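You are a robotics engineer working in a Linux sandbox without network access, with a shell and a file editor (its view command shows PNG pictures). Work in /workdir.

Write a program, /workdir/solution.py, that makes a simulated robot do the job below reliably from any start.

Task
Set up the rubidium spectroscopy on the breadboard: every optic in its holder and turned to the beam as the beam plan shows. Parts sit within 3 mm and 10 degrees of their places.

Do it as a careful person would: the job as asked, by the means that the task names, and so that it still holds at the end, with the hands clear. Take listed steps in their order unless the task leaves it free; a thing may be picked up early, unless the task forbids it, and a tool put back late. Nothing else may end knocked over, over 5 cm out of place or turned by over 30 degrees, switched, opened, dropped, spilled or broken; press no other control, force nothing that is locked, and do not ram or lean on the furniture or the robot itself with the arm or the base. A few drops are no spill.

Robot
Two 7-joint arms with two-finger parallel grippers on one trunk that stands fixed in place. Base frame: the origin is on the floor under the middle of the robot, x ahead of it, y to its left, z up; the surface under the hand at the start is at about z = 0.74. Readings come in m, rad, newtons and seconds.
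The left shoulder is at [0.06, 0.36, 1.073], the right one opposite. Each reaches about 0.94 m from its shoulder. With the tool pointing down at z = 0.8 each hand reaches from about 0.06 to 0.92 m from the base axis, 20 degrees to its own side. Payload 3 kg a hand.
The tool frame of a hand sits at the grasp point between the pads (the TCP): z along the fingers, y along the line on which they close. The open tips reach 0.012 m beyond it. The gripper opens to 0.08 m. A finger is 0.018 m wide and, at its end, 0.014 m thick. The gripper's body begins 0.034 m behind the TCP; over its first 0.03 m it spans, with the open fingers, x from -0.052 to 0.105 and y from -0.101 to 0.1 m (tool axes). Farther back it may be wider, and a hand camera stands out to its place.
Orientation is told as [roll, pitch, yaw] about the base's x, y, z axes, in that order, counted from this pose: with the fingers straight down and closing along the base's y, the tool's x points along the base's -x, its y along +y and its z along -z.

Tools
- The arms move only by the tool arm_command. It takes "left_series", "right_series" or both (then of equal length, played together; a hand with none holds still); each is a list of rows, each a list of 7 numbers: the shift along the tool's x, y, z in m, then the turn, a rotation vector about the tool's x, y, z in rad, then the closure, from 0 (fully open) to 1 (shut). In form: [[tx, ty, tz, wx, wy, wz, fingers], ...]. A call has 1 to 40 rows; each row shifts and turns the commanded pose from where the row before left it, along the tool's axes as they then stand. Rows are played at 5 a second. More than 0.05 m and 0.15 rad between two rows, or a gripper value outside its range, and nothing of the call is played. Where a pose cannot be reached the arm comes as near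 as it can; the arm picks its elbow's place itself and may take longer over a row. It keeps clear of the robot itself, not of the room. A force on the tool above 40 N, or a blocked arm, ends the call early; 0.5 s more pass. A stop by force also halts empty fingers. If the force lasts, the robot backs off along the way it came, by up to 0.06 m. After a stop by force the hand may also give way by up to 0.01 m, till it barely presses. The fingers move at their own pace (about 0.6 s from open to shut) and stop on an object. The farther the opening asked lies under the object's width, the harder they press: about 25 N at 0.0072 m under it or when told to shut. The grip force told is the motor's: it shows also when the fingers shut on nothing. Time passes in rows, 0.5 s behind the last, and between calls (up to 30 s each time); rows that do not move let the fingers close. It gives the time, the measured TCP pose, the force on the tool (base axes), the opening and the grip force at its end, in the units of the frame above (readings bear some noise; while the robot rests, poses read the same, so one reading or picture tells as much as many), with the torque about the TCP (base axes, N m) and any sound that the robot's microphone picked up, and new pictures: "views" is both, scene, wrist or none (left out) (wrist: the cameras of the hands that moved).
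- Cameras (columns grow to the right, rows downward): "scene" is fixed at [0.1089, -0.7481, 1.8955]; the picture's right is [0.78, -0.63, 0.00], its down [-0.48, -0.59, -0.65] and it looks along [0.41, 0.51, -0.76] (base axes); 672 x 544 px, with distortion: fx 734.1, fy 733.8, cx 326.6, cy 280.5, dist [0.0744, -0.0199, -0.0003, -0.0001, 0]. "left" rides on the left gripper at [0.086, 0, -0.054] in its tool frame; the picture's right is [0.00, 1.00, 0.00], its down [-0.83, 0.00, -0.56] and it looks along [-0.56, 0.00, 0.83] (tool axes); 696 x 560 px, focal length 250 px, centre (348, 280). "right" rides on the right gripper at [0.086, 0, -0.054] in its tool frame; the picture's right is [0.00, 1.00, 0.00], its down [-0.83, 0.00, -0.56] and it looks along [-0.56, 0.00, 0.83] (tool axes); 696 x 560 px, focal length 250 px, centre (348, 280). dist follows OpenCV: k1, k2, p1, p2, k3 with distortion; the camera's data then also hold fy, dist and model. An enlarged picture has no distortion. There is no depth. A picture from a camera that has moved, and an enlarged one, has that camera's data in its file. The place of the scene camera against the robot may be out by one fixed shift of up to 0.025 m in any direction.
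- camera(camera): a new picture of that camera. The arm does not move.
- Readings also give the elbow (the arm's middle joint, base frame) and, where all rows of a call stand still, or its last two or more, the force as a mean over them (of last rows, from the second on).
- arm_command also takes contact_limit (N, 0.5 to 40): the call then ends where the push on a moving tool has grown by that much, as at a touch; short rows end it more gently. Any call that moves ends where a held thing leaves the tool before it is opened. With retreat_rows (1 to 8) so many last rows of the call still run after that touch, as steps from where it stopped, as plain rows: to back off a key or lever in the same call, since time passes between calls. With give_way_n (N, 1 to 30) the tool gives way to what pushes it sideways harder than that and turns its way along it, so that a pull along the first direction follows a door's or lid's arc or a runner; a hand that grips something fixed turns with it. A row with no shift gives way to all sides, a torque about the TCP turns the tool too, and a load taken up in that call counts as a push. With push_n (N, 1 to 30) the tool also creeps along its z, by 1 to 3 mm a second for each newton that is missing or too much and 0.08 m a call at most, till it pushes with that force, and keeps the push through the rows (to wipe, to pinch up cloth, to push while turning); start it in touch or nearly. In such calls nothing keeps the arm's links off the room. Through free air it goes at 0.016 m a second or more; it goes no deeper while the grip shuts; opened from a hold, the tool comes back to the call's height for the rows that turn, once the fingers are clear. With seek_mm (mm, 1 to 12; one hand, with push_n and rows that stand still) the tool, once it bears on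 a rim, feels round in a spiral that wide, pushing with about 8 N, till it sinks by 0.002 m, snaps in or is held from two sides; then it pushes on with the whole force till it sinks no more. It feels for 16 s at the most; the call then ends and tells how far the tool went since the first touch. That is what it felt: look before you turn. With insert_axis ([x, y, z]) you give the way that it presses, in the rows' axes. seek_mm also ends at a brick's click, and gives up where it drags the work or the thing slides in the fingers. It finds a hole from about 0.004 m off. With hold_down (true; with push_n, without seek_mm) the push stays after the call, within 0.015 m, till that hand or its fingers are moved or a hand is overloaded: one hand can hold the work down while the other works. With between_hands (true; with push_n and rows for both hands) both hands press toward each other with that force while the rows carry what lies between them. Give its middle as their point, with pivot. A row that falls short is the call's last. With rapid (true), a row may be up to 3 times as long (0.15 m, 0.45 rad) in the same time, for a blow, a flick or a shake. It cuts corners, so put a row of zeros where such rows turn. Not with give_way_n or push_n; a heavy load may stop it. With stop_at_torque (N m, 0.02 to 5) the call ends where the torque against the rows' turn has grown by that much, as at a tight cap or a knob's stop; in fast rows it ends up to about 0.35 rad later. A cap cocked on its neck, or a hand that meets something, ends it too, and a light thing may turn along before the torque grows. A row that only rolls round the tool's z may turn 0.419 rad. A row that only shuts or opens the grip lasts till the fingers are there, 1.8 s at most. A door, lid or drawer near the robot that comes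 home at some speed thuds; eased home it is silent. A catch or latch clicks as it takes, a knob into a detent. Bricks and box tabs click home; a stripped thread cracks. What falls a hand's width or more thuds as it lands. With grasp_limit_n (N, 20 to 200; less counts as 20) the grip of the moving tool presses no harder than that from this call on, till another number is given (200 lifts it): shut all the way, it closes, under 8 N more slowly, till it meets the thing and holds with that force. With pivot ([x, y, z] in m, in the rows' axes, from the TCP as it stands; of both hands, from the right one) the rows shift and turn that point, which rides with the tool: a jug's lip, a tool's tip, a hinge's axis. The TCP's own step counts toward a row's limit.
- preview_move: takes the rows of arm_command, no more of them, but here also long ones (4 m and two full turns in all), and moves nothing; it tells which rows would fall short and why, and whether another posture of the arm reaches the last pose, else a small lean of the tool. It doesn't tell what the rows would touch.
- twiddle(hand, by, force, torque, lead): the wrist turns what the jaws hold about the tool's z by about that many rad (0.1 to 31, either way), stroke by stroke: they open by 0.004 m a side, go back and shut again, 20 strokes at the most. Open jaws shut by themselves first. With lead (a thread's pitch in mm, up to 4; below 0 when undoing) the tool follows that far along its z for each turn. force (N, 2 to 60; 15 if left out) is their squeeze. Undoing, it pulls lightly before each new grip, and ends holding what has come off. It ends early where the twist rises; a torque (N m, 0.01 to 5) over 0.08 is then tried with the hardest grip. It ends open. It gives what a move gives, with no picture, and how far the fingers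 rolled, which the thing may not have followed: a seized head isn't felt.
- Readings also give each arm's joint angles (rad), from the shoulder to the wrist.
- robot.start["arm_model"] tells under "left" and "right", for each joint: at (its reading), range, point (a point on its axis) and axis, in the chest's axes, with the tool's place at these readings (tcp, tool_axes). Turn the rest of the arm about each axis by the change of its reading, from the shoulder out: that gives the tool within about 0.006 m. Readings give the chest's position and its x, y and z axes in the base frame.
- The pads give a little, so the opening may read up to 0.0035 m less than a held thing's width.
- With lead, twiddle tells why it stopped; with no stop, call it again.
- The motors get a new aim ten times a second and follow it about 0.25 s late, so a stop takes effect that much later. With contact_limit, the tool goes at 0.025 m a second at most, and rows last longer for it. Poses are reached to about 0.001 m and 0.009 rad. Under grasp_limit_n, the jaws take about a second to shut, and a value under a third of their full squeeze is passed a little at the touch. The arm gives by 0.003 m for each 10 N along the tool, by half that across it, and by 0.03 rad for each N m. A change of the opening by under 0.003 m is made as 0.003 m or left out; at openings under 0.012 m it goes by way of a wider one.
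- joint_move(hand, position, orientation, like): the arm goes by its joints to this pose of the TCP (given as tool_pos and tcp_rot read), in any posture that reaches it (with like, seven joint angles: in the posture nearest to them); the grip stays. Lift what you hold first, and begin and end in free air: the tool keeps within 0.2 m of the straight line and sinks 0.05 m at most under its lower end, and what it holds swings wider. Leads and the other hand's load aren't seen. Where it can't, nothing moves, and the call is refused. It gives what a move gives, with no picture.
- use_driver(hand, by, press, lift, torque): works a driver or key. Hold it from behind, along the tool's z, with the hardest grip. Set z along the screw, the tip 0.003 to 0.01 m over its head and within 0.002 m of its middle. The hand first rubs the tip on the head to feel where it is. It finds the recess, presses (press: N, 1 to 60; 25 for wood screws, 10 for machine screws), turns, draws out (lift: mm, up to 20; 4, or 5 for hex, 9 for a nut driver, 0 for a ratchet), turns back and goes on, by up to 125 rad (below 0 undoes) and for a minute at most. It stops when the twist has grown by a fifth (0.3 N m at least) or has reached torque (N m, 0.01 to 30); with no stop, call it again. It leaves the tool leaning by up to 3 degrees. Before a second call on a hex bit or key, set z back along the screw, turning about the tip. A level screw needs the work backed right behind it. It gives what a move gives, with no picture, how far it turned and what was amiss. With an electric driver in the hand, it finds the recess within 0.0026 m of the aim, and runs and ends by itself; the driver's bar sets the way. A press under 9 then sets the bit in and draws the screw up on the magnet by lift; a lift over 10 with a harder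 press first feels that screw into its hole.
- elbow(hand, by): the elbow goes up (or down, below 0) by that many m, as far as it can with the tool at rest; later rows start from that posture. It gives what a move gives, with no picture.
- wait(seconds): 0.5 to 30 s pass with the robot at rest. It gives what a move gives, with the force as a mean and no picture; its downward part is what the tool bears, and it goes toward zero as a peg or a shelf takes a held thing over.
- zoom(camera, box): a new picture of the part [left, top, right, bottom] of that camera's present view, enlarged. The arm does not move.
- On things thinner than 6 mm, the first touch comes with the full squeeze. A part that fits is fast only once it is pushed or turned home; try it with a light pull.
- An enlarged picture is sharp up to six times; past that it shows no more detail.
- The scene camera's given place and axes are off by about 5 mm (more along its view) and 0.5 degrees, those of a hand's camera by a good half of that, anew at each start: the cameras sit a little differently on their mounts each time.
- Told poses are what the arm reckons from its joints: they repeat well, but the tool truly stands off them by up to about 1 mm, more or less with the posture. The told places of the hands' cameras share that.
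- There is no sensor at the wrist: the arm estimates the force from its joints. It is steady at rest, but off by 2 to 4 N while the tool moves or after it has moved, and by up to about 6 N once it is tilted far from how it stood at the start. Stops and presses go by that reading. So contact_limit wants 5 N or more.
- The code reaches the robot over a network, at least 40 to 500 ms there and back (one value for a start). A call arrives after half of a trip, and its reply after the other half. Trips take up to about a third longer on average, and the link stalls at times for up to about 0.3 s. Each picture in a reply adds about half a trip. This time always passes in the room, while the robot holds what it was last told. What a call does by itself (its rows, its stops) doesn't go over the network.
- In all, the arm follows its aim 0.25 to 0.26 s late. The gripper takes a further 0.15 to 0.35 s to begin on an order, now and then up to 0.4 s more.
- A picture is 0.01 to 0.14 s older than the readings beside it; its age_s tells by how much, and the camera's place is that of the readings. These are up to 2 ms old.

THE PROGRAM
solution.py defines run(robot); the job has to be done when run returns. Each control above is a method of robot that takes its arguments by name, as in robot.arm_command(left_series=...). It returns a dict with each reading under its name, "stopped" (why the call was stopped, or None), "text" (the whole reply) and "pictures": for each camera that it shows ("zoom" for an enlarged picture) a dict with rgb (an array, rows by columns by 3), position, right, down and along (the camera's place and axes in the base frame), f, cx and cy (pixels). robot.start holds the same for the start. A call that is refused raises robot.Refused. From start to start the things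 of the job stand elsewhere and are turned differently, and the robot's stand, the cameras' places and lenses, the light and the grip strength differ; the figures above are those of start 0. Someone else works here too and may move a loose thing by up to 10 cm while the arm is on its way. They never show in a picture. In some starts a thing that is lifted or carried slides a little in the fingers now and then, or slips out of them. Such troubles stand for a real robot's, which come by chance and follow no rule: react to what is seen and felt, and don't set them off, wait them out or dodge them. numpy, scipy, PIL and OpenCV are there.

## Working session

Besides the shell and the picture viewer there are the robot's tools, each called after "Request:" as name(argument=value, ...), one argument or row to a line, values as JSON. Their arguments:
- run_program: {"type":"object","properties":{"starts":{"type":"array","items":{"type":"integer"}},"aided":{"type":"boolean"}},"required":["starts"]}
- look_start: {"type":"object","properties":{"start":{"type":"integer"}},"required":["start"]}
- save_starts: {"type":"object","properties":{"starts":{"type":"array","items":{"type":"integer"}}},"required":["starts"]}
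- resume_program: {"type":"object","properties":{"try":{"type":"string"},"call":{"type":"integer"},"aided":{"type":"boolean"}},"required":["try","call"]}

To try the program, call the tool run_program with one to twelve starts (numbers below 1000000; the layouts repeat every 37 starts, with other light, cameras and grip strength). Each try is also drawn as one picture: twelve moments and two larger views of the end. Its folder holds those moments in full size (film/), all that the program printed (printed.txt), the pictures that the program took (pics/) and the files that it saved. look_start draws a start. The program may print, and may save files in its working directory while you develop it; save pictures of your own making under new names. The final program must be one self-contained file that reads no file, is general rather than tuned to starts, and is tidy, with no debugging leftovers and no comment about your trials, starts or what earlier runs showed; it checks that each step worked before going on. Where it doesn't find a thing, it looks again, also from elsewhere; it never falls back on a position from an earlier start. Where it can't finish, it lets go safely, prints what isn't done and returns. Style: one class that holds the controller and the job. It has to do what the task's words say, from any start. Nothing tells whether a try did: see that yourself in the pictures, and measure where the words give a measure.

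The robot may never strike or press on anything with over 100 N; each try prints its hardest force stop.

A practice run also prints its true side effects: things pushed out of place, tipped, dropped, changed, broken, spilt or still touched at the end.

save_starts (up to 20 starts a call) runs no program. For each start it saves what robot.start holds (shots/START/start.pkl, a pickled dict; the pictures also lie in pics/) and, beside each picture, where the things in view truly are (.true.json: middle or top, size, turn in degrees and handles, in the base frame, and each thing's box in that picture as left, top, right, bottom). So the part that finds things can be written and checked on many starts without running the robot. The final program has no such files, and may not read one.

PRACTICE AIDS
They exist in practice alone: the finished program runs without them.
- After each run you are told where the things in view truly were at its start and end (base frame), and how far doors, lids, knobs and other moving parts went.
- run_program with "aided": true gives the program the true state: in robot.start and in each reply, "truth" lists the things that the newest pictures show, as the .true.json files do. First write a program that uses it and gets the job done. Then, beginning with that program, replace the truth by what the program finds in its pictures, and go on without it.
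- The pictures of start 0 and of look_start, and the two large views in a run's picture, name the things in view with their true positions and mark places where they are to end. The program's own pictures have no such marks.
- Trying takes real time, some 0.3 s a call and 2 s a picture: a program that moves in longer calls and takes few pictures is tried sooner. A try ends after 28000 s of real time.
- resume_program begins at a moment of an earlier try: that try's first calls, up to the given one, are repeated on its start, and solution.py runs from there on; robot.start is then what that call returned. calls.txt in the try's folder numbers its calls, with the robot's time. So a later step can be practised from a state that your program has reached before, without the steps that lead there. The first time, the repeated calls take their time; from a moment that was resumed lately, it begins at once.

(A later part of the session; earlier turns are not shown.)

```bash
cd /workdir && grep -v "  meas\|  seat\|  load s0.[4-9]\|  home\|  grip True\|  put\|  check\|  route\|STOPPED.*sank\|SEEK.*sank" runs/021_start41/log.txt | cut -c1-170
```

```text
[30 53s 267r] STOCK board (685.8 110.3 753.0) missing [] ['coll55', 'phot37', 'yell39', 'lens41', 'filt34', 'blue40', 'cell47', 'mirr48', 'mirr50', 'mirr47', 'mirr43', 'd
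[30 53s 274r] MOVE cube>socket left c1.9 w34 g49 lean0/0 from(783.8 318.3 753.7) t7
[53 132s 369r] MOVE mirror>socket left c0.1 w38 g53 lean0/0 from(634.2 232.1 753.4) t3
[70 187s 466r]   SEEK (-5.9 -5.4 -17.5) 
[76 196s 482r]   LOOK AGAIN ['(574.7 470.3 801.9)'] False
[84 206s 500r]    now mirror (571.8 466.9 750.7) up1.00 s0.48 shifted ERR(2.5 -0.1 -0.2) y3 t0/0
[84 206s 500r]    now cube (571.0 393.4 751.0) up1.00 s0.32 shifted ERR(1.0 0.4 0.4) y-0 t0/0
[84 206s 505r] MOVE mirror>socket right c0.2 w38 g53 lean0/0 from(692.1 -102.4 753.2) t5
[107 261s 587r] MOVE lens>socket left c0.0 w38 g52 lean0/0 from(611.6 151.2 752.9) t3
[131 318s 667r] MOVE collimator>HOME left c0.3 w30 g45 lean0/0 from(645.3 34.9 753.3) t1
[131 318s 667r]   UNTANGLE left (646.7 394.1 877.3)
[155 366s 734r] MOVE iris>HOME left c0.0 w38 g52 lean0/0 from(611.4 550.5 740.1) t0
[177 408s 788r] MOVE mirror>HOME left c0.1 w38 g53 lean0/0 from(660.4 285.3 753.2) t1
[189 430s 819r]   DOUBT lens 1 0.10 ERR(3.6 1.9 -0.2) y0 t0/0
[189 430s 819r]   DOUBT blue waveplate 1 0.27 ERR(4.1 -0.4 0.1) y-3 t0/0
[189 430s 819r]   LOOK AGAIN ['(649.6 395.9 800.4)', '(772.1 415.6 800.7)'] False
[199 447s 851r] STOPPED arm_command stopped in row 4 (left hand): the held thing left the tool; the commanded pose is now the measured one
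[199 447s 851r] TEXT heard: thud
[199 447s 851r]   UNTANGLE left (705.5 414.9 925.3)
[208 467s 875r]    now lens (646.6 393.3 751.1) up1.00 s0.41 shifted ERR(0.7 -0.6 -0.1) y-0 t0/0
[208 467s 875r]    now blue waveplate (768.4 415.5 751.2) up1.00 s0.40 shifted ERR(0.4 -0.4 0.1) y-1 t0/0
[208 467s 875r]    now mirror (569.5 465.8 751.0) up1.00 s0.48 shifted ERR(0.5 -1.1 -0.0) y0 t0/0
[208 467s 875r]   LET GO mirror gap0.0 (774.8 363.5 923.9)
[209 470s 877r]   LOOK AGAIN ['(774.3 363.3 753.0)'] False
[217 481s 902r]    now mirror (862.4 379.4 746.4) up0.32 s0.44 new ERR(0.7 -0.1 -0.4) y-3 t71/73
[217 481s 928r] MOVE mirror>floor left c6.3 w38 g53 lean28/22 from(862.4 379.4 746.4) t26
[233 544s 984r]   touch (0.1 -0.6 1.3) F [-1.1, -1.4, 1.3] stopped in row 2 (left hand): the force 
[237 550s 990r]   LOOK AGAIN ['(561.8 626.5 758.9)'] False
[245 561s 1005r] MOVE mirror>socket left c3.4 w18 g34 lean31/60 from(593.2 667.0 758.8) t2
[270 618s 1076r]   LOOK AGAIN ['(649.3 467.9 801.9)'] False
[278 631s 1094r]    now mirror (646.8 466.1 751.0) up1.00 s0.44 shifted ERR(1.7 -0.0 0.1) y1 t0/0
[278 631s 1097r] MOVE mirror>HOME left c0.1 w38 g53 lean0/0 from(646.8 466.1 751.0) t3
[301 687s 1170r] MOVE dump>HOME left c1.6 w23 g38 lean15/15 from(836.1 72.6 740.0) t0
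[323 731s 1221r] MOVE cube>HOME left c1.7 w34 g42 lean15/15 from(571.1 392.8 751.5) t1
[345 775s 1268r] MOVE cell>HOME left c0.2 w25 g40 lean0/0 from(523.1 -98.5 752.6) t0
[367 816s 1314r] MOVE mirror>HOME left c0.1 w38 g53 lean0/0 from(569.7 465.7 750.9) t1
[378 838s 1335r] STOPPED arm_command stopped in row 11 (left hand): the held thing left the tool; the commanded pose is now the measured one
[378 838s 1335r]   NO ROOM left (13.4 137.5 -67.9) [-0.225, 0.559, 0.113, 1.866, -0.091, 0.716, -1.059]
[379 839s 1336r]   LET GO mirror gap0.0 (696.8 436.0 857.0)
[381 842s 1338r]   LOOK AGAIN ['(696.2 435.5 753.0)'] False
[389 854s 1356r]    now mirror (676.3 541.8 787.1) up-0.42 s0.37 new ERR(0.8 -0.3 0.3) y-1 t115/115
[389 854s 1376r] MOVE mirror>floor left c4.1 w38 g53 lean39/37 from(676.3 541.8 787.1) t20
[402 900s 1410r] STOPPED arm_command stopped in row 4 (left hand): the held thing left the tool; the commanded pose is now the measured one
[402 900s 1410r]   NO ROOM left (40.5 345.7 -108.3) [-0.78, 0.723, 0.346, 1.887, 0.93, 0.538, -1.306]
[403 901s 1410r]   LET GO mirror gap0.0 (663.4 600.6 797.2)
[405 905s 1412r]   LOOK AGAIN ['(663.4 600.8 753.0)'] False
[413 916s 1430r]    now mirror (665.0 521.1 757.4) up0.02 s0.46 new ERR(1.2 -0.4 -0.9) y-93 t89/90
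[413 916s 1435r] MOVE photodiode>socket left c0.1 w32 g47 lean15/15 from(787.8 564.3 740.2) t5
[437 973s 1497r]   LOOK AGAIN ['(574.7 395.0 804.8)'] False
[445 985s 1513r]    now photodiode (570.7 394.2 751.1) up1.00 s0.37 shifted ERR(0.6 0.3 -0.2) y-0 t0/0
[445 985s 1517r] MOVE mirror>socket left c3.4 w18 g34 lean29/60 from(665.0 521.1 757.4) t4
[471 1053s 1591r]   WEAK mirror 1 sc-0.01 sup0.29 ERR(-6.2 -3.9 -0.1) y179 t0/0
[471 1053s 1591r]   LOOK AGAIN ['(575.8 469.6 801.9)'] False
[479 1066s 1606r]   DOUBT mirror 4 0.26 ERR(4.1 2.6 -0.1) y0 t0/0
[479 1066s 1606r]   GONE mirror 4 sc0.20 sup0.33 ERR(3.8 3.4 -0.0) y0 t0/0
[479 1066s 1608r]    now mirror (570.4 465.7 750.9) up1.00 s0.39 new ERR(-0.2 0.2 -0.1) y-0 t0/0
[479 1066s 1611r] MOVE mirror>HOME left c0.1 w38 g53 lean0/0 from(570.4 465.7 750.9) t3
[501 1118s 1660r] MOVE blue waveplate>HOME left c0.0 w38 g52 lean0/0 from(768.7 415.3 751.1) t0
[523 1161s 1706r] MOVE yellow waveplate>HOME right c0.0 w38 g52 lean0/0 from(506.2 -323.4 739.7) t0
[527 1170s 1715r] PREVIEW right hand would fall short: row 6, 7, 8 (row 6: joint 1 at its end (1 is at the shoulder); short by 0.021 m and 0.035 rad; another posture of t
[528 1170s 1717r] MOVE yellow waveplate>HOME right c0.1 w38 g52 lean15/15 from(505.4 -323.6 739.7) t1
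[528 1170s 1717r]   UNTANGLE right (520.7 -204.3 900.9)
[552 1223s 1772r] MOVE filter>HOME left c1.9 w10 g25 lean15/15 from(858.4 532.6 740.0) t0
[575 1275s 1843r] MOVE mirror>HOME right c0.2 w38 g53 lean15/15 from(813.9 -307.8 750.7) t1
[593 1336s 1930r]   SEEK (0.1 1.1 -21.6) 
[599 1344s 1944r] MOVE mirror>HOME left c0.2 w38 g53 lean15/15 from(617.3 -184.3 750.9) t1
[611 1373s 1976r] STOPPED arm_command stopped in row 6 (left hand): the held thing left the tool; the commanded pose is now the measured one
[611 1373s 1976r]   NO ROOM left (3.9 -240.6 -70.0) [1.016, 0.663, -0.372, 1.833, 0.52, 0.463, -0.429]
[612 1374s 1977r]   LET GO mirror gap0.0 (608.4 -61.5 854.8)
[614 1378s 1979r]   LOOK AGAIN ['(607.9 -61.8 753.0)'] False
[623 1397s 2022r]    now mirror (681.4 -36.0 771.6) up0.02 s0.51 new ERR(22.4 32.0 -1.5) y-177 t89/90
[623 1397s 2047r] MOVE mirror>socket right c0.1 w38 g53 lean0/0 from(686.3 -74.5 758.9) t25
[646 1462s 2166r] MOVE mirror>floor right c7.1 w18 g44 lean36/7 from(681.4 -36.0 771.6) t39
[661 1514s 2215r]   touch (0.5 0.2 1.7) F [-0.2, -0.2, 0.9] stopped in row 2 (right hand): the force
[665 1520s 2222r]   LOOK AGAIN ['(558.9 -327.6 758.9)'] False
[673 1531s 2239r]    now mirror (563.9 -377.7 756.7) up-0.00 s0.51 shifted ERR(2.1 -39.2 -0.8) y-171 t90/90
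[673 1531s 2245r] MOVE mirror>socket right c0.2 w38 g53 lean0/0 from(605.5 -256.0 750.7) t6
[695 1579s 2313r] MOVE mirror>socket right c3.5 w18 g34 lean32/60 from(563.9 -377.7 756.7) t4
[714 1626s 2368r]   NOT HOME (-0.0 0.6 -8.3) F [-0.9, -1.5, -1.8]
[720 1638s 2389r]   NOT HOME (0.1 -0.2 -7.8) F [0.3, -1.5, -0.1]
[726 1651s 2412r]   NOT HOME (-0.4 -0.1 -8.5) F [-1.1, -1.5, -0.2]
[728 1655s 2419r]   LOWER FAILED
[728 1655s 2419r]   LOOK AGAIN ['(604.7 -255.2 751.0)'] False
[746 1691s 2481r]   NOT HOME (0.2 -0.4 -8.1) F [-2.4, -2.7, -2.0]
[752 1704s 2501r]   NOT HOME (0.7 -0.4 -7.8) F [-2.6, -0.8, -0.7]
[758 1716s 2522r]   NOT HOME (0.1 -0.2 -7.9) F [-0.9, -1.4, -0.3]
[760 1720s 2530r]   LOWER FAILED
[760 1720s 2530r]   LOOK AGAIN ['(679.5 -268.5 751.0)'] True
[800 1791s 2655r] STOCK board (685.8 110.3 753.0) missing [] ['coll55', 'phot37', 'yell39', 'lens41', 'filt34', 'blue40', 'cell47', 'mirr47', 'dump46', 'cube32', 'iris30'
[805 1819s 2692r]   touch (-0.2 -0.2 0.4) F [-0.9, 0.8, 3.6] stopped in row 4 (right hand): the force
[809 1826s 2700r]   LOOK AGAIN ['(842.5 -416.0 758.9)'] False
[817 1839s 2716r]    now mirror (884.0 -446.6 758.6) up0.01 s0.51 shifted ERR(30.2 -22.8 0.2) y-144 t89/90
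[817 1839s 2719r] MOVE mirror>HOME right c3.6 w18 g34 lean29/60 from(884.0 -446.6 758.6) t3
[836 1885s 2777r]   NOT HOME (-0.6 -0.4 -8.8) F [0.3, 1.0, 0.5]
[842 1898s 2798r]   NOT HOME (-0.6 -0.2 -8.7) F [-1.0, 0.3, 1.9]
[848 1911s 2817r]   NOT HOME (0.5 0.1 -8.4) F [0.4, 0.1, 2.3]
[850 1916s 2824r]   LOWER FAILED
[850 1916s 2824r]   LOOK AGAIN ['(685.9 -74.7 759.0)'] False
[858 1930s 2847r] STOPPED arm_command stopped in row 8 (right hand): the held thing left the tool; the commanded pose is now the measured one
[858 1930s 2847r] TEXT heard: thud
[858 1930s 2847r]   UNTANGLE right (608.3 -14.4 916.0)
[862 1942s 2859r]   LET GO mirror gap0.0 (675.1 -72.8 941.6)
[863 1943s 2860r]   LOOK AGAIN ['(675.8 -73.2 753.0)'] False
[871 1957s 2882r]    now mirror (562.6 -135.1 755.4) up0.01 s0.50 new ERR(0.6 -0.3 -0.7) y-0 t89/90
[871 1957s 2902r] MOVE mirror>socket right c0.1 w38 g53 lean0/0 from(617.0 -183.7 751.3) t20
[894 2019s 2990r] MOVE mirror>floor left c3.1 w38 g53 lean24/0 from(562.6 -135.1 755.4) t22
[915 2081s 3040r] MOVE mirror>socket left c1.1 w38 g53 lean30/60 from(538.5 553.4 749.9) t1
[928 2113s 3063r] STOPPED arm_command stopped in row 15 (left hand): the held thing left the tool; the commanded pose is now the measured one
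[928 2113s 3063r]   NO ROOM left (101.0 10.2 -50.3) [-0.621, 0.443, 0.353, 2.138, 1.73, 0.557, -2.32]
[929 2115s 3064r]   LET GO mirror gap0.0 (663.1 480.0 878.2)
[931 2118s 3066r]   LOOK AGAIN ['(662.9 480.0 753.0)'] False
[969 2192s 3181r] STOCK board (685.8 110.3 753.0) missing [] ['coll55', 'phot37', 'yell39', 'lens41', 'filt34', 'blue40', 'cell47', 'mirr47', 'dump46', 'cube32', 'iris30'
[969 2192s 3181r]    now mirror (768.0 468.3 826.2) up-1.00 s0.41 new ERR(0.5 0.5 -0.7) y-0 t179/180
[969 2192s 3211r] MOVE mirror>floor left c4.9 w38 g53 lean31/39 from(768.0 468.3 826.2) t30
[983 2254s 3254r] STOPPED arm_command stopped in row 6 (left hand): the held thing left the tool; the commanded pose is now the measured one
[983 2254s 3254r]   NO ROOM left (205.0 111.0 -7.7) [-0.368, 0.723, 0.389, 1.66, 0.393, 0.489, -0.895]
[984 2255s 3255r]   LET GO mirror gap0.0 (806.1 358.6 895.4)
[985 2256s 3256r]   LOOK AGAIN ['(806.0 358.6 753.0)'] False
[993 2268s 3278r]    now mirror (814.7 419.5 826.3) up-1.00 s0.45 new ERR(0.3 0.6 -0.7) y1 t179/180
[993 2268s 3299r] MOVE mirror>floor left c4.6 w18 g34 lean31/60 from(814.7 419.5 826.3) t20
[1009 2326s 3355r]   touch (0.6 0.3 0.3) F [0.9, -1.1, 3.0] stopped in row 4 (left hand): the force 
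[1013 2332s 3361r]   LOOK AGAIN ['(572.5 652.4 758.9)'] False
[1021 2344s 3378r] MOVE mirror>socket left c3.4 w18 g34 lean30/60 from(566.7 603.1 758.7) t1
[1046 2400s 3441r] MOVE mirror>HOME right c0.1 w38 g53 lean0/0 from(680.4 -269.3 750.9) t1
[1070 2449s 3492r] MOVE mirror>HOME left c0.1 w38 g53 lean0/0 from(569.9 465.4 751.0) t1
[1082 2478s 3517r] STOPPED arm_command stopped in row 13 (left hand): the held thing left the tool; the commanded pose is now the measured one
[1082 2478s 3517r]   NO ROOM left (156.9 192.3 -49.9) [0.255, 0.726, -0.328, 1.56, 0.276, 0.901, -1.751]
[1083 2479s 3518r]   LET GO mirror gap0.0 (762.1 369.9 874.2)
[1085 2482s 3520r]   LOOK AGAIN ['(762.2 369.9 753.0)'] False
[1093 2492s 3547r]    now mirror (789.8 403.4 778.4) up-0.25 s0.38 new ERR(1.1 -0.8 -4.6) y-5 t105/115
[1093 2492s 3566r] MOVE mirror>floor left c5.9 w13 g28 lean19/39 from(789.8 403.4 778.4) t18
[1107 2543s 3601r] Traceback (most recent call last):
  File "solution.py", line 2139, in run
    try: _Dev(r).run()
         ~~~~~~~~~~~^^
  File "solution.py", line 2008, in run
    self.build()
    ~~~~~~~~~~^^
  File "solution.py", line 2004, in build
    self.deliver(move)
    ~~~~~~~~~~~~^^^^^^
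  File "solution.py", line 1935, in deliver
    arrived = self.come_over(arm, goal, low=not (attempt or self.missing()))
  File "solution.py", line 2117, in come_over
    r=super().come_over(arm,tool,low)
  File "solution.py", line 1223, in come_over
    if not self.travel(arm, tool, low):
           ~~~~~~~~~~~^^^^^^^^^^^^^^^^
  File "solution.py", line 1183, in travel
    return self.rise(arm, top) and self.follow(arm, poses)
                                   ~~~~~~~~~~~^^^^^^^^^^^^
  File "solution.py", line 2108, in follow
    r=super().follow(arm,poses,stride,**kw)
  File "solution.py", line 1086, in follow
    self.readings = self.robot.arm_command(**{arm.name + '_series': rows[first:first + 40]}, views='none',
                    ~~~~~~~~~~~~~~~~~~~~~~^^^^^^^^^^^^^^^^^^^^^^^^^^^^^^^^^^^^^^^^^^^^^^^^^^^^^^^^^^^^^^^^
                                           **options)
                                           ^^^^^^^^^^
  File "solution.py", line 2045, in call
    if s.f and _tm.time()-s.t0>_LIMIT: raise _Watch()
                                       ^^^^^^^^^^^^^^
<run_path>._Watch
```

```bash
cd /workdir && cat src/e_job.py
```

```text
# ---------------------------------------------------------------- the job

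LIMITS = (2.2, 3.6, 5.5, 12)
# The limits of cost and the stages of goals with which a move is sought, in turn.
ESCALATION = (*product(LIMITS[:2], range(2)), *product(LIMITS[2:], range(3)), (LIMITS[-1], 3))
MOST_MOVES, MOVES_EACH, MOST_TOURS = 80, 7, 9
LOW_OPTICS = ('cube', 'cell')
ROWS = (0,) * 4 + (1,) * 7 + (2,) * 3
# Survey stations of the left camera (x, y from the board's middle, yaw); the right camera takes their mirror image.
STATIONS = ((-0.22, 0.42, 0), (-0.22, 0.12, 0), (0, 0.12, 0), (0, 0.10, 80), (0, 0.42, 0), (0, 0.52, -80),
            (0, 0.24, -80))
SEARCH_ORDER = ('collimator', 'photodiode', 'yellow waveplate', 'lens', 'cube', 'filter', 'blue waveplate', 'cell',
                'mirror', 'dump', 'iris')


class SpectroscopyBuilder:
    """Drives the two arms and keeps track of what stands where."""

    def __init__(self, robot):
        self.robot, self.readings = robot, robot.start
        self.arms = [self.describe_arm(side) for side in SIDES]
        self.board, self.furniture, self.holders, self.seats = None, [], [], []
        self.parts, self.vouched, self.routes, self.tours = [], [], {}, 0
        self.failed, self.refused = [], []

    # ------------------------------------------------------------ controller

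    def describe_arm(self, side):
        name = SIDES[side]
        model = self.readings['arm_model'][name]
        chest = frame(self.readings['chest position'], np.array(self.readings['chest axes']).T)
        arm = Record(side=side, name=name, chest=chest, at=np.array(model['at']), limits=np.array(model['range']),
                     points=np.array(model['point']), axes=unit(np.array(model['axis'])),
                     tool_at_start=frame(model['tcp'], np.array(model['tool_axes']).T),
                     shoulder=carry(chest, np.array(model['point'][0])),
                     rest=frame((0.33, side * 0.58, 1.1), DOWN), mount=np.eye(4), closure=0.0, load=None, hold=None)
        arm.aim = self.tool(arm)
        arm.lens = inverse(arm.aim) @ develop(self.readings['pictures'][name], arm.mount, []).told
        return arm

    def tool(self, arm):
        axes = Rotation.from_euler('xyz', self.readings[arm.name + '_tcp_rot']).as_matrix() @ DOWN
        return frame(self.readings[arm.name + '_tool_pos'], axes)

    def gap(self, arm):
        return self.readings[arm.name + '_finger_gap']

    @staticmethod
    def rows_through(poses, closure, stride=0.048, twist=0.145):
        """Rows that lead from the first pose through the others."""
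        rows = []
        for start, end in zip(poses, poses[1:]):
            step = inverse(start) @ end
            turning = turn_of(axes_of(step))
            count = int(max(length(place(step)) / stride, length(turning) / twist)) + 1
            rows += [[*map(float, turn(-turning * k / count) @ place(step) / count), *map(float, turning / count),
                      closure] for k in range(count)]
        return rows

    def follow(self, arm, poses, stride=0.048, **options):
        """Moves the tool through the poses; tells whether it came to the last."""
        rows = self.rows_through([arm.aim, *poses], arm.closure, stride)
        for first in range(0, len(rows), 40):
            self.readings = self.robot.arm_command(**{arm.name + '_series': rows[first:first + 40]}, views='none',
                                                   **options)
            if self.readings['stopped']:
                break
        off = inverse(poses[-1]) @ self.tool(arm)
        shift, twist = place(off), turn_of(axes_of(off))
        drift = 0.015 * length(place(poses[-1]) - place(arm.aim))
        if self.readings['stopped'] or length(shift) > 0.004 + drift or length(twist) > 0.04:
            arm.aim = self.tool(arm)
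            return False
        trust = 0.3 if len(rows) > 3 else 0.0
        strayed = drift > MM and length(shift) > 0.002
        arm.aim = poses[-1] @ frame(shift * (0.7 if strayed else trust), turn(twist * trust))
        return True

    def set_gap(self, arm, gap):
        arm.closure = float(np.clip(1 - gap / FULL_GAP, 0, 1))
        return self.follow(arm, [arm.aim])

    def lifted(self, arm, tools):
        """The poses raised as far as needed for the hand, the wrist and the load to pass over everything."""
        corners = np.concatenate([one.corners for one in (*HAND, FINGERS[1][0], FINGERS[-1][0])])
        corners = np.r_[corners, corners[-16:] + Y * FULL_GAP / 2, corners[-16:] - Y * FULL_GAP / 2, WRIST_RIM]
        if arm.load:
            corners = np.r_[corners, carry(arm.hold, arm.load.body.corners)]
        return frame(Z * np.maximum(CLEAR_HEIGHT - carry(tools, corners)[..., 2].min(-1), 0)[..., None]) @ tools

    def route(self, arm, start, goal):
        """Poses from one raised pose to another that keep off the cards."""
        start, goal, cards = bearing(arm, start), bearing(arm, goal), self.cards()
        for bow in np.arange(0, 0.2, 0.03):
            span = goal - start
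            count = int(max((length(span[:3]) + 3 * bow) / 0.046, length(span[3:]) / 0.135)) + 1
            share = np.arange(1, count + 1)[:, None] / count
            back = bow * np.minimum(1, 4 * np.minimum(share, 1 - share))
            poses = self.lifted(arm, frame(-X * back) @ tool_at(start + span * share))
            load = carry(poses @ arm.hold, arm.load.body.corners) if arm.load else place(poses)
            if hand_clear(cards, poses[:-1], FULL_GAP * (1 - arm.closure)).all() and above(cards, load).min() > 0:
                break
        return list(poses)

    def skimmed(self, arm, tools):
        """The poses at the heights at which the hand and its load pass safely over just what is under them."""
        heights, body = relief([*self.fixtures(), *self.resting()], 0.016), arm.load.body
        room = headroom(heights, tools, self.gap(arm), carry(arm.hold, np.r_[body.corners, body.skin[::4, :3]]))
        rises = np.maximum(0.012 - room, CLEAR_HEIGHT - carry(tools, WRIST_RIM)[..., 2].min(-1))
        return frame(Z * rises[..., None]) @ tools

    def hazard(self, arm, tools):
        """How bad a fall of the load from each pose would be: the higher and the nearer the table's edge, the worse."""
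        corners = carry(tools @ arm.hold, arm.load.body.corners)
        x, y, _ = np.moveaxis(carry(inverse(self.board.pose), corners.mean(-2)), -1, 0)
        fall, edge = corners[..., 2].min(-1) - TABLE_TOP, TABLE.corners.min(0)
        return fall * np.exp(-np.minimum(x - edge[0], -np.abs(y) - edge[1]) / (0.06 + fall))

    def low_route(self, arm, goal):
        """Poses that take a load to the place above a pose, low over the bench and well in from its edges."""
        start, end = bearing(arm, arm.aim), bearing(arm, goal)
        pulls = (np.array([0.3, 0.8])[:, None, None] * (about(Z, np.arange(0, 360, 45)) @ X)).reshape(-1, 3)
        first, last = np.array(list(product(np.pad(pulls, ((1, 0), (0, 4))), repeat=2))).swapaxes(0, 1)[:, :, None]
        share = np.linspace(0, 1, 241)[:, None]
        curves = start + (end - start) * share ** 2 * (3 - 2 * share) \
            + share * (1 - share) * (first * (1 - share) + last * share)
        steps = np.diff(curves, axis=1, prepend=curves[:, :1])
        rows = np.maximum(length(steps[..., :3]) / 0.024, length(steps[..., 3:]) / 0.135).cumsum(1)
        tools = self.skimmed(arm, tool_at(curves[:, ::12]))
        hazards, wound = self.hazard(arm, tools), np.abs(bearing(arm, tools) - curves[:, ::12])[..., 6].max(1)
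        best = np.argmin(hazards.max(1) + hazards.mean(1) + 0.0004 * rows[:, -1] + wound
                         + np.maximum(stretch(arm, tools) - 0.68, 0).sum(1))
        marks = np.linspace(0, rows[best, -1], 4 * int(rows[best, -1]) + 5)
        tools = self.skimmed(arm, tool_at(np.array([np.interp(marks, rows[best], one) for one in curves[best].T]).T))
        levels = maximum_filter(tools[:, 2, 3], 9)
        tools[:, 2, 3] = np.minimum(np.maximum.accumulate(levels), np.maximum.accumulate(levels[::-1])[::-1])
        return list(tools[::4])

    def rise(self, arm, top=None):
        """Straight up, slowly at first, to a pose or to where the hand and its load clear everything."""
        top = self.lifted(arm, arm.aim) if top is None else top
        climb = top[2, 3] - arm.aim[2, 3]
        if climb < 0.002:
            return True
        slow = [frame(Z * height) @ arm.aim for height in (0.003, 0.008, 0.015, 0.024, 0.036) if height < climb]
        return self.follow(arm, [*slow, top], 0.025)

    def free_hand(self, arm):
        """Rises, and opens the fingers wide unless they hold something."""
        self.rise(arm)
        if arm.closure > 0 and not arm.load:
            self.set_gap(arm, FULL_GAP)

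    def travel(self, arm, goal, low=False):
        """Up, and over everything to the place above a pose. The other arm makes room first."""
        for other in self.arms:
            if other is not arm and length(place(other.aim) - place(other.rest)) > 0.05:
                self.retire(other)
        if low:
            top, *poses = self.low_route(arm, goal)
            return self.rise(arm, top) and self.follow(arm, poses)
        return self.rise(arm) and self.follow(arm, self.route(arm, arm.aim, self.lifted(arm, goal)))

    def retire(self, arm):
        self.rise(arm)
        if not self.follow(arm, self.route(arm, arm.aim, arm.rest)):
            self.untangle(arm)

    def untangle(self, arm):
        """Brings an arm that fell short of its aim, or has wound itself up, back to a plain posture."""
        self.rise(arm)
        self.follow(arm, [frame(Z * max(1.05 - arm.aim[2, 3], 0) - X * 0.05) @ arm.aim])
        try:
            self.readings = self.robot.joint_move(hand=arm.name, position=[float(v) for v in place(arm.rest)],
                                                  orientation=[0.0, 0.0, 0.0], like=[float(v) for v in arm.at])
        except self.robot.Refused:
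            pass
        arm.aim = self.tool(arm)

    def get_ready(self, arm):
        """Frees the hand, and unwinds a shoulder that has turned far round."""
        self.free_hand(arm)
        if abs(self.readings[arm.name + '_joint angles'][0]) > 1.9:
            self.untangle(arm)

    def in_reach(self, arm, tools):
        """Asks the robot whether the arm can go down to each of the poses in turn."""
        poses = [arm.aim]
        for tool in tools:
            top = self.lifted(arm, tool)
            way = self.route(arm, self.lifted(arm, poses[-1]), top)
            poses += [*way[3::4], top, tool, top]
        try:
            reply = self.robot.preview_move(**{arm.name + '_series': self.rows_through(poses, arm.closure, 1, 1)[:40]})
        except self.robot.Refused:
            return True
        return 'every row is in reach' in reply['text']

    def come_over(self, arm, tool, low=False):
        """Travels to the place above a pose; tells whether the arm, as it then stands, has room to go down to it."""
        if not self.travel(arm, tool, low):
            return False
        joints = postures(arm, tool[None], self.readings[arm.name + '_joint angles'])[0]
        return wrist_clear(arm, joints, relief([*self.fixtures(), *self.resting()]))[0]

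    # ------------------------------------------------------------ looking

    def fixtures(self):
        return [self.board, *self.furniture]

    def cards(self):
        return relief([thing for thing in self.furniture if thing.body is CARD])

    def resting(self, *but):
        """The optics that are known and not in a hand."""
        but = (*but, *(arm.load for arm in self.arms))
        return [part for part in self.parts if all(part is not other for other in but)]

    def forget(self, *parts):
        self.parts = [part for part in self.parts if all(part is not other for other in parts)]

    def view_of(self, arm, picture):
        tool = develop(picture, arm.mount, []).told @ inverse(arm.lens)
        blockers = [(tool @ frame(Y * side * self.gap(arm) / 2), FINGERS[side]) for side in SIDES] + [(tool, [PALM])]
        view = develop(picture, arm.mount, blockers)
        view.side, view.tool, view.past_hand = arm.side, tool, view.open
        if arm.load:
            view.open = develop(picture, arm.mount, [*blockers, (tool @ arm.hold, arm.load.body.solids)]).open
        if self.furniture:
            explain(view, [Record(body=TABLE, pose=self.board.pose), *self.fixtures()])
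        return view

    def picture(self, arm):
        return self.view_of(arm, self.robot.camera(camera=arm.name)['pictures'][arm.name])

    def close_up(self, arm, points):
        """An enlarged picture that shows the points."""
        first = self.robot.start['pictures'][arm.name]
        size = np.array(first['rgb'].shape[1::-1])
        camera = Record(pose=self.tool(arm) @ arm.lens @ arm.mount, f=first['f'], centre=(first['cx'], first['cy']))
        pixels = project(camera, points)[0]
        half = size / 2 * np.clip((np.ptp(pixels, axis=0) / size).max() * 1.25, 0.3, 0.9)
        middle = np.clip((pixels.min(0) + pixels.max(0)) / 2, half, size - half)
        reply = self.robot.zoom(camera=arm.name, box=[int(v) for v in (*(middle - half), *(middle + half))])
        return self.view_of(arm, reply['pictures']['zoom'])

    def look_at(self, arm, point, eyes, towards):
        """A picture of a point from a side other than the given eyes', with the hand near the given pose."""
        yaw, ahead, aside = np.array(list(product(np.arange(0, 360, 20), (0.02, 0.07, 0.12, 0.18),
                                                  (-0.1, -0.05, 0, 0.05, 0.1)))).T
        axes = about(Z, yaw) @ DOWN
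        offset = np.c_[ahead - place(CAMERA)[0], aside, np.zeros(len(yaw))]
        tools = frame(np.r_[point[:2], CLEAR_HEIGHT + 0.035] + (axes @ offset[..., None])[..., 0], axes)
        sights = unit(place(tools @ CAMERA) - point)
        apart = np.abs(bearing(arm, tools) - bearing(arm, towards))
        cost = 8 * length(place(tools @ CAMERA) - point) + 0.5 * apart[:, 6] + length(apart[:, :3]) + 2 * np.abs(aside)
        for eye in eyes:
            cost += 4 * np.maximum(0.7 - np.arccos(np.clip(sights @ unit(eye - point), -1, 1)), 0)
        heights = relief(self.furniture, 0.01)
        cost += strain(arm, tools, heights) + np.where(hand_clear(heights, tools, FULL_GAP), 0, np.inf)
        if np.isfinite(cost.min()) and not self.travel(arm, tools[cost.argmin()]):
            self.untangle(arm)
        return self.picture(arm)

    def look_round(self, point, count=3):
        arm, views = min(self.arms, key=lambda arm: length(arm.shoulder - point) - 9 * bool(arm.load)), []
        for _ in range(count):
            views.append(self.look_at(arm, point, [place(view.pose) for view in views], arm.aim))
        return views

    def tour(self, middle, shift=(0, 0)):
        """Pictures of the whole bench from both hands."""
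        views, self.tours = [], self.tours + 1
        for arm in self.arms:
            self.free_hand(arm)
            for x, y, yaw in STATIONS:
                axes = about(Z, arm.side * yaw) @ DOWN
                spot = np.r_[middle[:2] + shift + (x, arm.side * y), 1.02] - axes @ place(CAMERA)
                out = (spot - arm.shoulder) * (1, 1, 0)
                if not self.travel(arm, frame(spot - unit(out) * max(length(out) - 0.77, 0), axes)):
                    self.untangle(arm)
                views.append(self.picture(arm))
        return views

    def survey(self):
        """Finds the board, the furniture and the optics, and calibrates the hand cameras on the board's holes."""
        views = [self.view_of(arm, self.robot.start['pictures'][arm.name]) for arm in self.arms]
        board = find_board(views)[0]
        for _ in range(3):
            views = self.tour(place(board))
            board, mounts, agreeing = calibrate(views, find_board(views)[0])
            if agreeing > 150 and length(place(find_board(views)[0]) - place(board)) < 0.005:
                break
        else:
            raise RuntimeError('the breadboard was not found')
        for arm in self.arms:
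            arm.mount = mounts[arm.side]
        self.board = Record(body=BOARD, pose=board)
        self.take_stock(views)

    def take_stock(self, views):
        """Brings everything up to date from the pictures of a tour."""
        self.furnish(find_furniture(views, self.board.pose))
        for view in views:
            explain(view, [Record(body=TABLE, pose=self.board.pose), *self.fixtures()])
        self.update(views, place(self.board.pose), 2.0)

    def missing(self):
        kinds = [kind for kind, *_ in PLAN]
        for part in self.parts:
            kinds.remove(part.kind)
        return sorted(kinds, key=SEARCH_ORDER.index)

    def clues(self, part, views):
        near = best_views(views, carry(part.pose, part.body.head))
        return [evidence(view, part.kind, self.resting(part)) for view in near]

    def doubted(self, part, clues):
        """Do the pictures speak against an optic being where it is thought to be?"""
        moved = improve(part.kind, part.pose, clues, (0.006, 0.006, 0, 0, 0, 0.3), 0.002)
        here, there = rate(part.kind, np.array([part.pose, moved]), clues, 0.002)
        shift = length(carry(moved, part.body.corners) - carry(part.pose, part.body.corners)).max()
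        return here < -0.08 or (there > here + 0.15 and shift > 0.004)

    def refit(self, part, views):
        """Fits an optic anew to the views; tells whether they bear it out."""
        clues = self.clues(part, views)
        sighting = settle(part.kind, part.pose, clues)
        if part.kind not in TWO_WAYS:
            reverse = settle(part.kind, sighting.pose @ frame(axes=about(Z, 180)), clues)
            if reverse.score + reverse.support > sighting.score + sighting.support + 0.04:
                sighting = reverse
        there = sighting.score + sighting.support > 0.33 and not self.doubted(sighting, clues)
        if there:
            part.pose = sighting.pose
        return there

    def update(self, views, point, radius):
        """Fits the optics round a point anew, checks the others and searches for all that are not where they were."""
        gone = []
        for part in self.resting():
            centre, clues = carry(part.pose, part.body.centre), self.clues(part, views)
            if len(clues) > 1 and (not self.refit(part, views) if length((centre - point)[:2]) < radius
                                   else self.doubted(part, clues)):
                gone.append(part)
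        self.forget(*gone)
        for strict in (True, False):
            for kind in self.missing():
                self.find(kind, views, [carry(part.pose, part.body.head) for part in gone if part.kind == kind], strict)

    def find(self, kind, views, hints, strict):
        """Searches the views for one optic of a kind, and notes it."""
        xs = self.board.pose[0, 3] + np.arange(-0.22, 0.36, 0.004)
        ys = self.board.pose[1, 3] + np.arange(-0.62, 0.62, 0.004)
        clues = [evidence(view, kind, self.resting()) for view in views]
        count = {'mirror': 5, 'dump': 8, 'iris': 10}.get(kind, 3)
        spots = [*hot_spots(kind, clues, xs, ys, count, self.cards()), *hints]
        sighting = search(kind, spots, clues, self.fixtures(), self.resting(), self.seats, strict)
        if sighting:
            sighting.moved, sighting.handy, sighting.stuck = 0, None, None
            self.parts.append(sighting)

    def look_again(self, points, everywhere=False):
        """Looks for the missing and the doubted optics round the points, then if need be on the whole bench."""
        for point in points:
            self.update(self.look_round(point, 4), point, 0.13)
        for again in (False, True):
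            if (self.missing() or (everywhere and not again)) and self.tours < MOST_TOURS:
                self.take_stock(self.tour(place(self.board.pose), (-0.06, 0.05) if self.tours % 2 else (0, 0)))
        self.vouched = [part for part in self.resting()
                        if any(length(carry(part.pose, part.body.centre) - point) < 0.03 for point in points)]

    def surprises(self, views, point, *but):
        """Checks the things round a point in new pictures; gives the places of those that have moved."""
        places = []
        for part in self.resting(*but, *self.vouched):
            centre = carry(part.pose, part.body.centre)
            clues = self.clues(part, views) if length(centre - point) < 0.22 else []
            if clues and self.doubted(part, clues):
                places.append(centre)
        return places

    # ------------------------------------------------------------ planning

    def furnish(self, furniture):
        """Notes the stands and cards, and lists the holders of the plan in its order and the stands' sockets."""
        self.furniture, self.holders = furniture, []
        for (kind, x, y, degrees), row in zip(PLAN, ROWS):
            pose = self.board.pose @ frame(np.array([x, y, 63 if kind == 'cell' else 6]) * MM, about(Z, degrees))
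            self.holders.append(Record(kind=kind, row=row, pose=pose, body=SHAPES[kind],
                                       form=SEATS['cradle' if kind == 'cell' else 'holder']))
        sockets = [Record(kind=None, pose=stand.pose @ frame(np.array([x, y, 11]) * MM), form=SEATS['socket'])
                   for stand in furniture if stand.body is not CARD for x, y in SOCKETS[stand.side]]
        self.seats = self.holders + sockets

    @staticmethod
    def targets(kind, seat, any_turn=False):
        """The poses that an optic may have in a seat."""
        if kind == 'cell':
            turns = (about(Z, [0, 180])[:, None] @ about(X, [0, -15, 15, -30, 30])).reshape(-1, 3, 3)
        else:
            turns = about(Z, np.arange(0, 360, 30) if any_turn else [0, 180] if kind in TWO_WAYS else [0])
        return [Record(pose=seat.pose @ frame(axes=axes), seat=seat, cost=0.5 * (any_turn and bool(seat.kind)))
                for axes in turns]

    @staticmethod
    def is_level(kind, pose):
        return abs(pose[2, 0]) < 0.07 if kind == 'cell' else pose[2, 2] > 0.99

    def sits_in(self, part, seat):
        return length(place(part.pose) - place(seat.pose)) < 0.003 and self.is_level(part.kind, part.pose)

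    def is_placed(self, part, seat):
        along = (inverse(seat.pose) @ part.pose)[0, 0]
        return part.kind == seat.kind and self.sits_in(part, seat) \
            and (abs(along) if part.kind in TWO_WAYS else along) > np.cos(np.radians(5))

    def open_jobs(self):
        """The optics that are not yet in place, each with its holder, in the plan's order."""
        seats = [seat for seat in self.holders if not any(self.is_placed(p, seat) for p in self.parts)]
        loose = [part for part in self.parts if not any(self.is_placed(part, seat) for seat in self.holders)]
        if not (seats and loose):
            return []
        cost = [[length(place(part.pose) - place(seat.pose)) ** 2 - self.sits_in(part, seat)
                 + 100 * (part.kind != seat.kind) for part in loose] for seat in seats]
        return [(loose[j], seats[i]) for i, j in zip(*linear_sum_assignment(cost)) if loose[j].kind == seats[i].kind]
```

```bash
cd /workdir && cat src/f_steps.py
```

```text
    @staticmethod
    def among(noted, arm, tools):
        """Which poses are close to one that has been noted for the arm."""
        near = np.zeros(tools.shape[:-2], bool)
        for side, pose in noted:
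            if side == arm.side:
                alike = (axes_of(tools) * axes_of(pose)).sum((-1, -2)) > 2.95
                near |= alike & (length(place(tools) - place(pose)) < 0.012)
        return near

    def spare_targets(self, part):
        """The poses in which an optic can wait: the cell on a flat top, the others in any socket or holder."""
        if part.kind == 'cell':
            return self.floor_targets(part, 20)
        return [target for seat in self.seats if seat.kind != 'cell' and not self.sits_in(part, seat)
                for target in self.targets(part.kind, seat, True)]

    def floor_targets(self, part, most):
        """Poses in which an optic can be laid down on a free patch of the table or the board, each way up."""
        heights, steps = relief([*self.fixtures(), *self.resting(part)]), np.arange(-0.05, 0.051, 0.005)
        disc = grid_over(steps, steps, 0.0).reshape(-1, 3)
        spots = carry(self.board.pose, grid_over(np.arange(-0.12, 0.18, 0.01), np.arange(-0.53, 0.54, 0.01), 0.0))
        spots = spots.reshape(-1, 3) * (1, 1, 0)
        levels = -above(heights, spots[:, None] + disc[length(disc) < 0.051])
        spots[:, 2] = levels.min(1) - MM
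        spots, chosen = spots[np.ptp(levels, axis=1) < MM], [place(part.pose)]
        while len(spots) and len(chosen) <= most:
            apart = length(spots[:, None] - chosen).min(1)
            spots = spots[apart > 0.04]
            chosen += list(spots[apart[apart > 0.04].argsort()[-1:]])
        middle = (part.body.corners.min(0) + part.body.corners.max(0)) / 2
        ways = [frame(-carry(way, middle) * (1, 1, 0)) @ way for way in resting_ways(part.kind) if way[2, 2] > -0.5]
        return [Record(pose=unrolled(part.kind, frame(spot, about(Z, degrees)) @ way), seat=None, cost=0.6 * rank)
                for spot in chosen[1:] for rank, way in enumerate(ways) for degrees in range(0, 360, 45)]

    def strain(self, arm, tools, heights):
        """As the function of that name, but infinite also where the arm has refused."""
        costs, hopeful = np.full(len(tools), np.inf), stretch(arm, tools) < FULL_STRETCH
        hopeful &= ~self.among(self.refused, arm, tools)
        if hopeful.any():
            costs[hopeful] = strain(arm, tools[hopeful], heights)
        return costs

    def rough_costs(self, arms, starts, ends, heights):
        """What each arm, target and approach costs at least; starts is None for an optic that is already held."""
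        costs = []
        for arm in arms:
            fine = (lean_of(ends) < 1.2) & (stretch(arm, ends) < FULL_STRETCH) & ~self.among(self.refused, arm, ends)
            taking = 0 if starts is None else 1.2 * lean_of(starts) ** 2 + self.strain(arm, starts, heights)
            costs.append(np.where(fine, 0.6 * lean_of(ends) ** 2, np.inf) + taking)
        return np.array(costs)

    def moves(self, part, targets, others, limit, pose=None, arms=None, ways=None):
        """Yields the best move of an optic to each target that can be had within the limit, the cheapest first."""
        pose, arms = part.pose if pose is None else pose, arms or self.arms
        held, things = any(arm.load is part for arm in arms), [*self.fixtures(), *others]
        ways = [way for way in ways or approaches(part.kind)
                if way.dislike < limit and (held or lean_of(pose @ way.pose) < 1.1)]
        optics, skin = relief(others, floor=0.0), part.body.skin[::2]
        targets = [target for target in targets if above(optics, carry(target.pose, skin[:, :3])).min() > 0]
        buried = not held and above(optics, carry(pose, skin[:, :3] - 0.004 * skin[:, 3:6])).min() < 0
        if buried or not (targets and ways):
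            return
        tight, roomy = relief(things, -0.0012) - 0.002 if held else relief(things), relief(things, 0.003)
        at_start, at_end = (relief([*things, Record(body=part.body, pose=pose)]), tight, roomy), (tight, tight, roomy)
        middles = np.array([way.pose for way in ways]) @ frame(-Z * (0 if held else 0.004))
        poses = np.array([target.pose for target in targets])
        rough = self.rough_costs(arms, None if held else pose @ middles, poses[:, None] @ middles, tight)
        rough += np.array([target.cost for target in targets])[:, None]
        least, bar = np.array([way.dislike for way in ways], float), np.full(len(targets), float(limit))
        queue, taking, best = np.argwhere(rough < limit), {}, {}
        while len(queue):
            ahead = rough[tuple(queue.T)] + least[queue[:, 2]]
            for goal in sorted(best, key=bar.take):
                if bar[goal] <= ahead.min() + 0.15:
                    bar[goal] = -np.inf
                    yield best.pop(goal)
            hopeful = ahead < bar[queue[:, 1]]
            batch, queue = np.split(queue[hopeful][np.argsort(ahead[hopeful], kind='stable')], [60])
            for index, arm in enumerate(arms):
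                _, goals, sides = batch[batch[:, 0] == index].T
                bases = rough[index, goals, sides] + self.strain(arm, poses[goals] @ middles[sides], tight)
                for goal, side, base in zip(goals, sides, bases):
                    way = with_holds(ways[side], part.body)
                    if side not in taking:
                        taking[side] = way.costs + (0 if held else hand_costs(at_start, pose, way))
                        least[side] = taking[side].min(initial=np.inf)
                    cost, hold = best_hold(at_end, poses[goal], way, base + taking[side], bar[goal])
                    if cost < bar[goal]:
                        bar[goal], best[goal] = cost, Record(cost=cost, part=part, arm=arm, target=targets[goal],
                                                             way=way, hold=way.holds[hold], gap=way.gaps[hold])
        yield from sorted(best.values(), key=lambda move: move.cost)

    def best_move(self, part, targets, others, limit, **options):
        return next(self.moves(part, targets, others, limit, **options), None)

    def finished_before(self, seat):
        """The optics that may already stand in their holders when the seat's turn comes."""
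        return [other for other in self.holders if other.row <= seat.row and other is not seat]

    def goals(self, part, seat, stage):
        """Where an optic may go: 0 its holder, 1 seats that lead to that, 2 places to lie that lead to those, 3 any."""
        if stage == 0:
            return self.targets(part.kind, seat)
        if (id(part), stage) not in self.routes:
            earlier = self.finished_before(seat)
            if stage == 1:
                found = [(move.target, move.cost)
                         for move in self.moves(part, self.spare_targets(part), earlier, 6, seat.pose)]
            elif stage == 2:
                onward = [(target, self.best_move(part, nearest(self.goals(part, seat, 1), target, 12), earlier, 5,
                                                  pose=target.pose))
                          for target in self.floor_targets(part, 6) if part.kind != 'cell' and target.cost < 1]
                found = [(target, move.cost) for target, move in onward if move]
            else:
                found = [(target, target.cost + 3 * (abs(target.pose[2, :3] @ part.pose[2, :3]) > 0.9))
                         for target in self.floor_targets(part, 8)]
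            self.routes[id(part), stage] = [Record(pose=target.pose, seat=target.seat, cost=cost)
                                            for target, cost in found]
        return self.routes[id(part), stage]

    def in_the_way(self, part, possible, spots, limit):
        """The fewest optics round the spots that have to go before something is possible among the others."""
        def apart(job):
            return min(length((carry(job[0].pose, job[0].body.head) - spot)[:2]) for spot in spots)

        def frees(jobs):
            return jobs and possible(self.resting(part, *(other for other, _ in jobs)))

        jobs = self.open_jobs()
        if limit == LIMITS[-1]:
            jobs += [(other, seat) for other, seat in product(self.parts, self.holders) if self.is_placed(other, seat)]
        blockers = sorted((job for job in jobs if job[0] is not part and apart(job) < 0.3), key=apart)
        if not frees(blockers):
            return []
        for job in blockers[::-1]:
            fewer = [other for other in blockers if other is not job]
            blockers = fewer if frees(fewer) else blockers
        return blockers

    def making_room(self, part, possible, spots, limit, depth):
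        """A move that takes away one of the optics that are in the way, round an optic or the spots."""
        spots = [carry(part.pose, part.body.centre), *spots]
        for blocker, seat in self.in_the_way(part, possible, spots, limit):
            for stage in (1, 2) if limit > LIMITS[1] else (1,):
                aside = [target for target in self.goals(blocker, seat, stage)
                         if min(length((place(target.pose) - spot)[:2]) for spot in spots) > 0.12]
                move = blocker.moved < MOVES_EACH and self.towards(blocker, aside, limit, depth - 1)
                if move:
                    return move
        return None

    def towards(self, part, targets, limit, depth):
        """A move that brings an optic to one of the targets, or that clears its way."""
        move = self.best_move(part, targets, self.resting(part), limit)
        if move or not (depth and targets):
            return move
        spots = [place(targets[0].pose)] * all(target.seat is targets[0].seat for target in targets)
        return self.making_room(part, partial(self.best_move, part, targets, limit=limit), spots, limit, depth)

    def can_grip(self, part, pose, others, limit):
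        return bool(self.best_move(part, [Record(pose=pose, seat=None, cost=0.0)], others, limit, pose=pose))

    def is_handy(self, part, seat):
        """Will an optic stay put, and still be easy to take when its turn comes?"""
        if part.handy is not part.pose and self.is_level(part.kind, part.pose) \
                and self.can_grip(part, part.pose, self.finished_before(seat), LIMITS[0]):
            part.handy = part.pose
        return part.handy is part.pose

    def free_slides(self, part):
        """The level shifts by which an optic can slide without meeting anything, those into the open first."""
        things, centre = [*self.fixtures(), *self.resting(part)], carry(part.pose, part.body.centre)
        heights, skin = relief(things, -0.003), carry(part.pose, part.body.skin[:, :3]) + Z * 2 * MM
        directions = about(Z, np.arange(0, 360, 15)) @ X
        if part.kind == 'cell':
            directions = directions[np.abs(directions @ part.pose[:3, 0]) > 0.85]
        shifts = directions[:, None] * np.arange(0, 0.11, 0.005)[:, None]
        met = (above(heights, skin + shifts[..., None, :]) < 0).sum(2)
        shifts = shifts[:, 4::3][np.logical_and.accumulate(met <= met[0, 0] + 2, 1)[:, 4::3]]
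        steps = np.arange(-0.08, 0.081, 0.005)
        around = grid_over(steps, steps, 0.0).reshape(-1, 3)
        rises = skin[:, 2].min() - centre[2] + above(heights, centre + shifts[:, None] + around)
        crowding = np.minimum(np.abs(rises), 0.06) @ np.exp(-(length(around) / 0.05) ** 2) / 3
        away = length(centre + shifts - place(self.board.pose) + 0.1 * X)
        return shifts[np.argsort(crowding + 2 * away + 1.5 * length(shifts))]

    def presses_on(self, part, others):
        """The arms and poses with which the shut fingers can press on an optic's head or post, the easiest first."""
        heights, own = relief([*self.fixtures(), *others], MM), relief([part], -0.002, 0.0)
        yaw, lean = np.array(list(product(np.arange(0, 360, 15), (0, -15, 15, -30, 30, -45, 45)))).T
        axes = about(Z, yaw) @ DOWN @ about(Y, lean)
        tips = np.outer(np.sign(axes[:, 2, 0].round(3)), -0.009 * X) + 0.012 * Z
        fingertips = np.concatenate([lattice(FINGERS[side][0], 0.003) for side in SIDES])
        middle = np.array(GRIPS[part.kind][0][0]) * MM
        options = []
        for spot in (middle, 0.025 * X, -0.025 * X) if part.kind == 'cell' else (middle, 0.026 * Z, 0.012 * Z):
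            tools = frame(carry(part.pose, spot), axes) @ frame(-tips)
            tools[:, 2, 3] -= above(own, carry(tools, fingertips)).min(1)
            tools = tools[hand_clear(heights, tools, 0) & hand_clear(own, frame(Z * MM) @ tools, 0)]
            for arm in self.arms:
                costs = self.strain(arm, tools, heights) + lean_of(tools) + 40 * length(spot - middle)
                options += [(cost, arm, tool) for cost, tool in zip(costs, tools) if cost < np.inf]
        return [option[1:] for option in sorted(options, key=lambda option: option[0])]

    def drag_for(self, part):
        """A way to draw an optic that can't be gripped into the open, with the fingertips pressed on its top."""
        heights = relief([*self.fixtures(), *self.resting(part)], MM)
        presses, drags = self.presses_on(part, self.resting(part)), []
        if not presses:
            return self.making_room(part, partial(self.presses_on, part), [], LIMITS[-1], 2)
        for shift in self.free_slides(part):
            for arm, tool in presses:
                path = frame(np.linspace(0, 1, 12)[:, None] * shift) @ tool
                if hand_clear(heights, path, 0).all() and self.strain(arm, path[-1:], heights) < np.inf:
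                    drags.append(Record(part=part, arm=arm, tool=tool, shift=shift, way=None))
                    if self.can_grip(part, frame(shift) @ part.pose, self.resting(part), LIMITS[1]):
                        return drags[-1]
                    break
            if len(drags) > 15:
                break
        return next(iter(drags), None)

    def next_move(self):
        """The next thing to do. Optics that would get walled in are taken first, then the leaflet's rows in order."""
        self.routes = {}
        jobs = [(part, seat) for part, seat in self.open_jobs()
                if part.moved < MOVES_EACH and part.stuck is not part.pose]
        jobs.sort(key=lambda job: job[0].kind not in LOW_OPTICS)
        rows = sorted({seat.row for _, seat in jobs})
        early = [(part, seat) for part, seat in jobs if not self.is_handy(part, seat)
                 and not any(self.sits_in(part, other) for other in self.seats)]
        for group in (early, *([job for job in jobs if job[1].row == row] for row in rows)):
            for (limit, stage), depth, (part, seat) in product(ESCALATION, (0, 2), group):
                if part.stuck is not part.pose and (stage or seat.row == rows[0] or group is not early):
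                    move = self.towards(part, self.goals(part, seat, stage), limit, depth)
                    if move:
                        return move
            for part, _ in group:
                move = part.stuck is not part.pose and self.drag_for(part)
                if move:
                    return move
                part.stuck = part.pose
        return None
```

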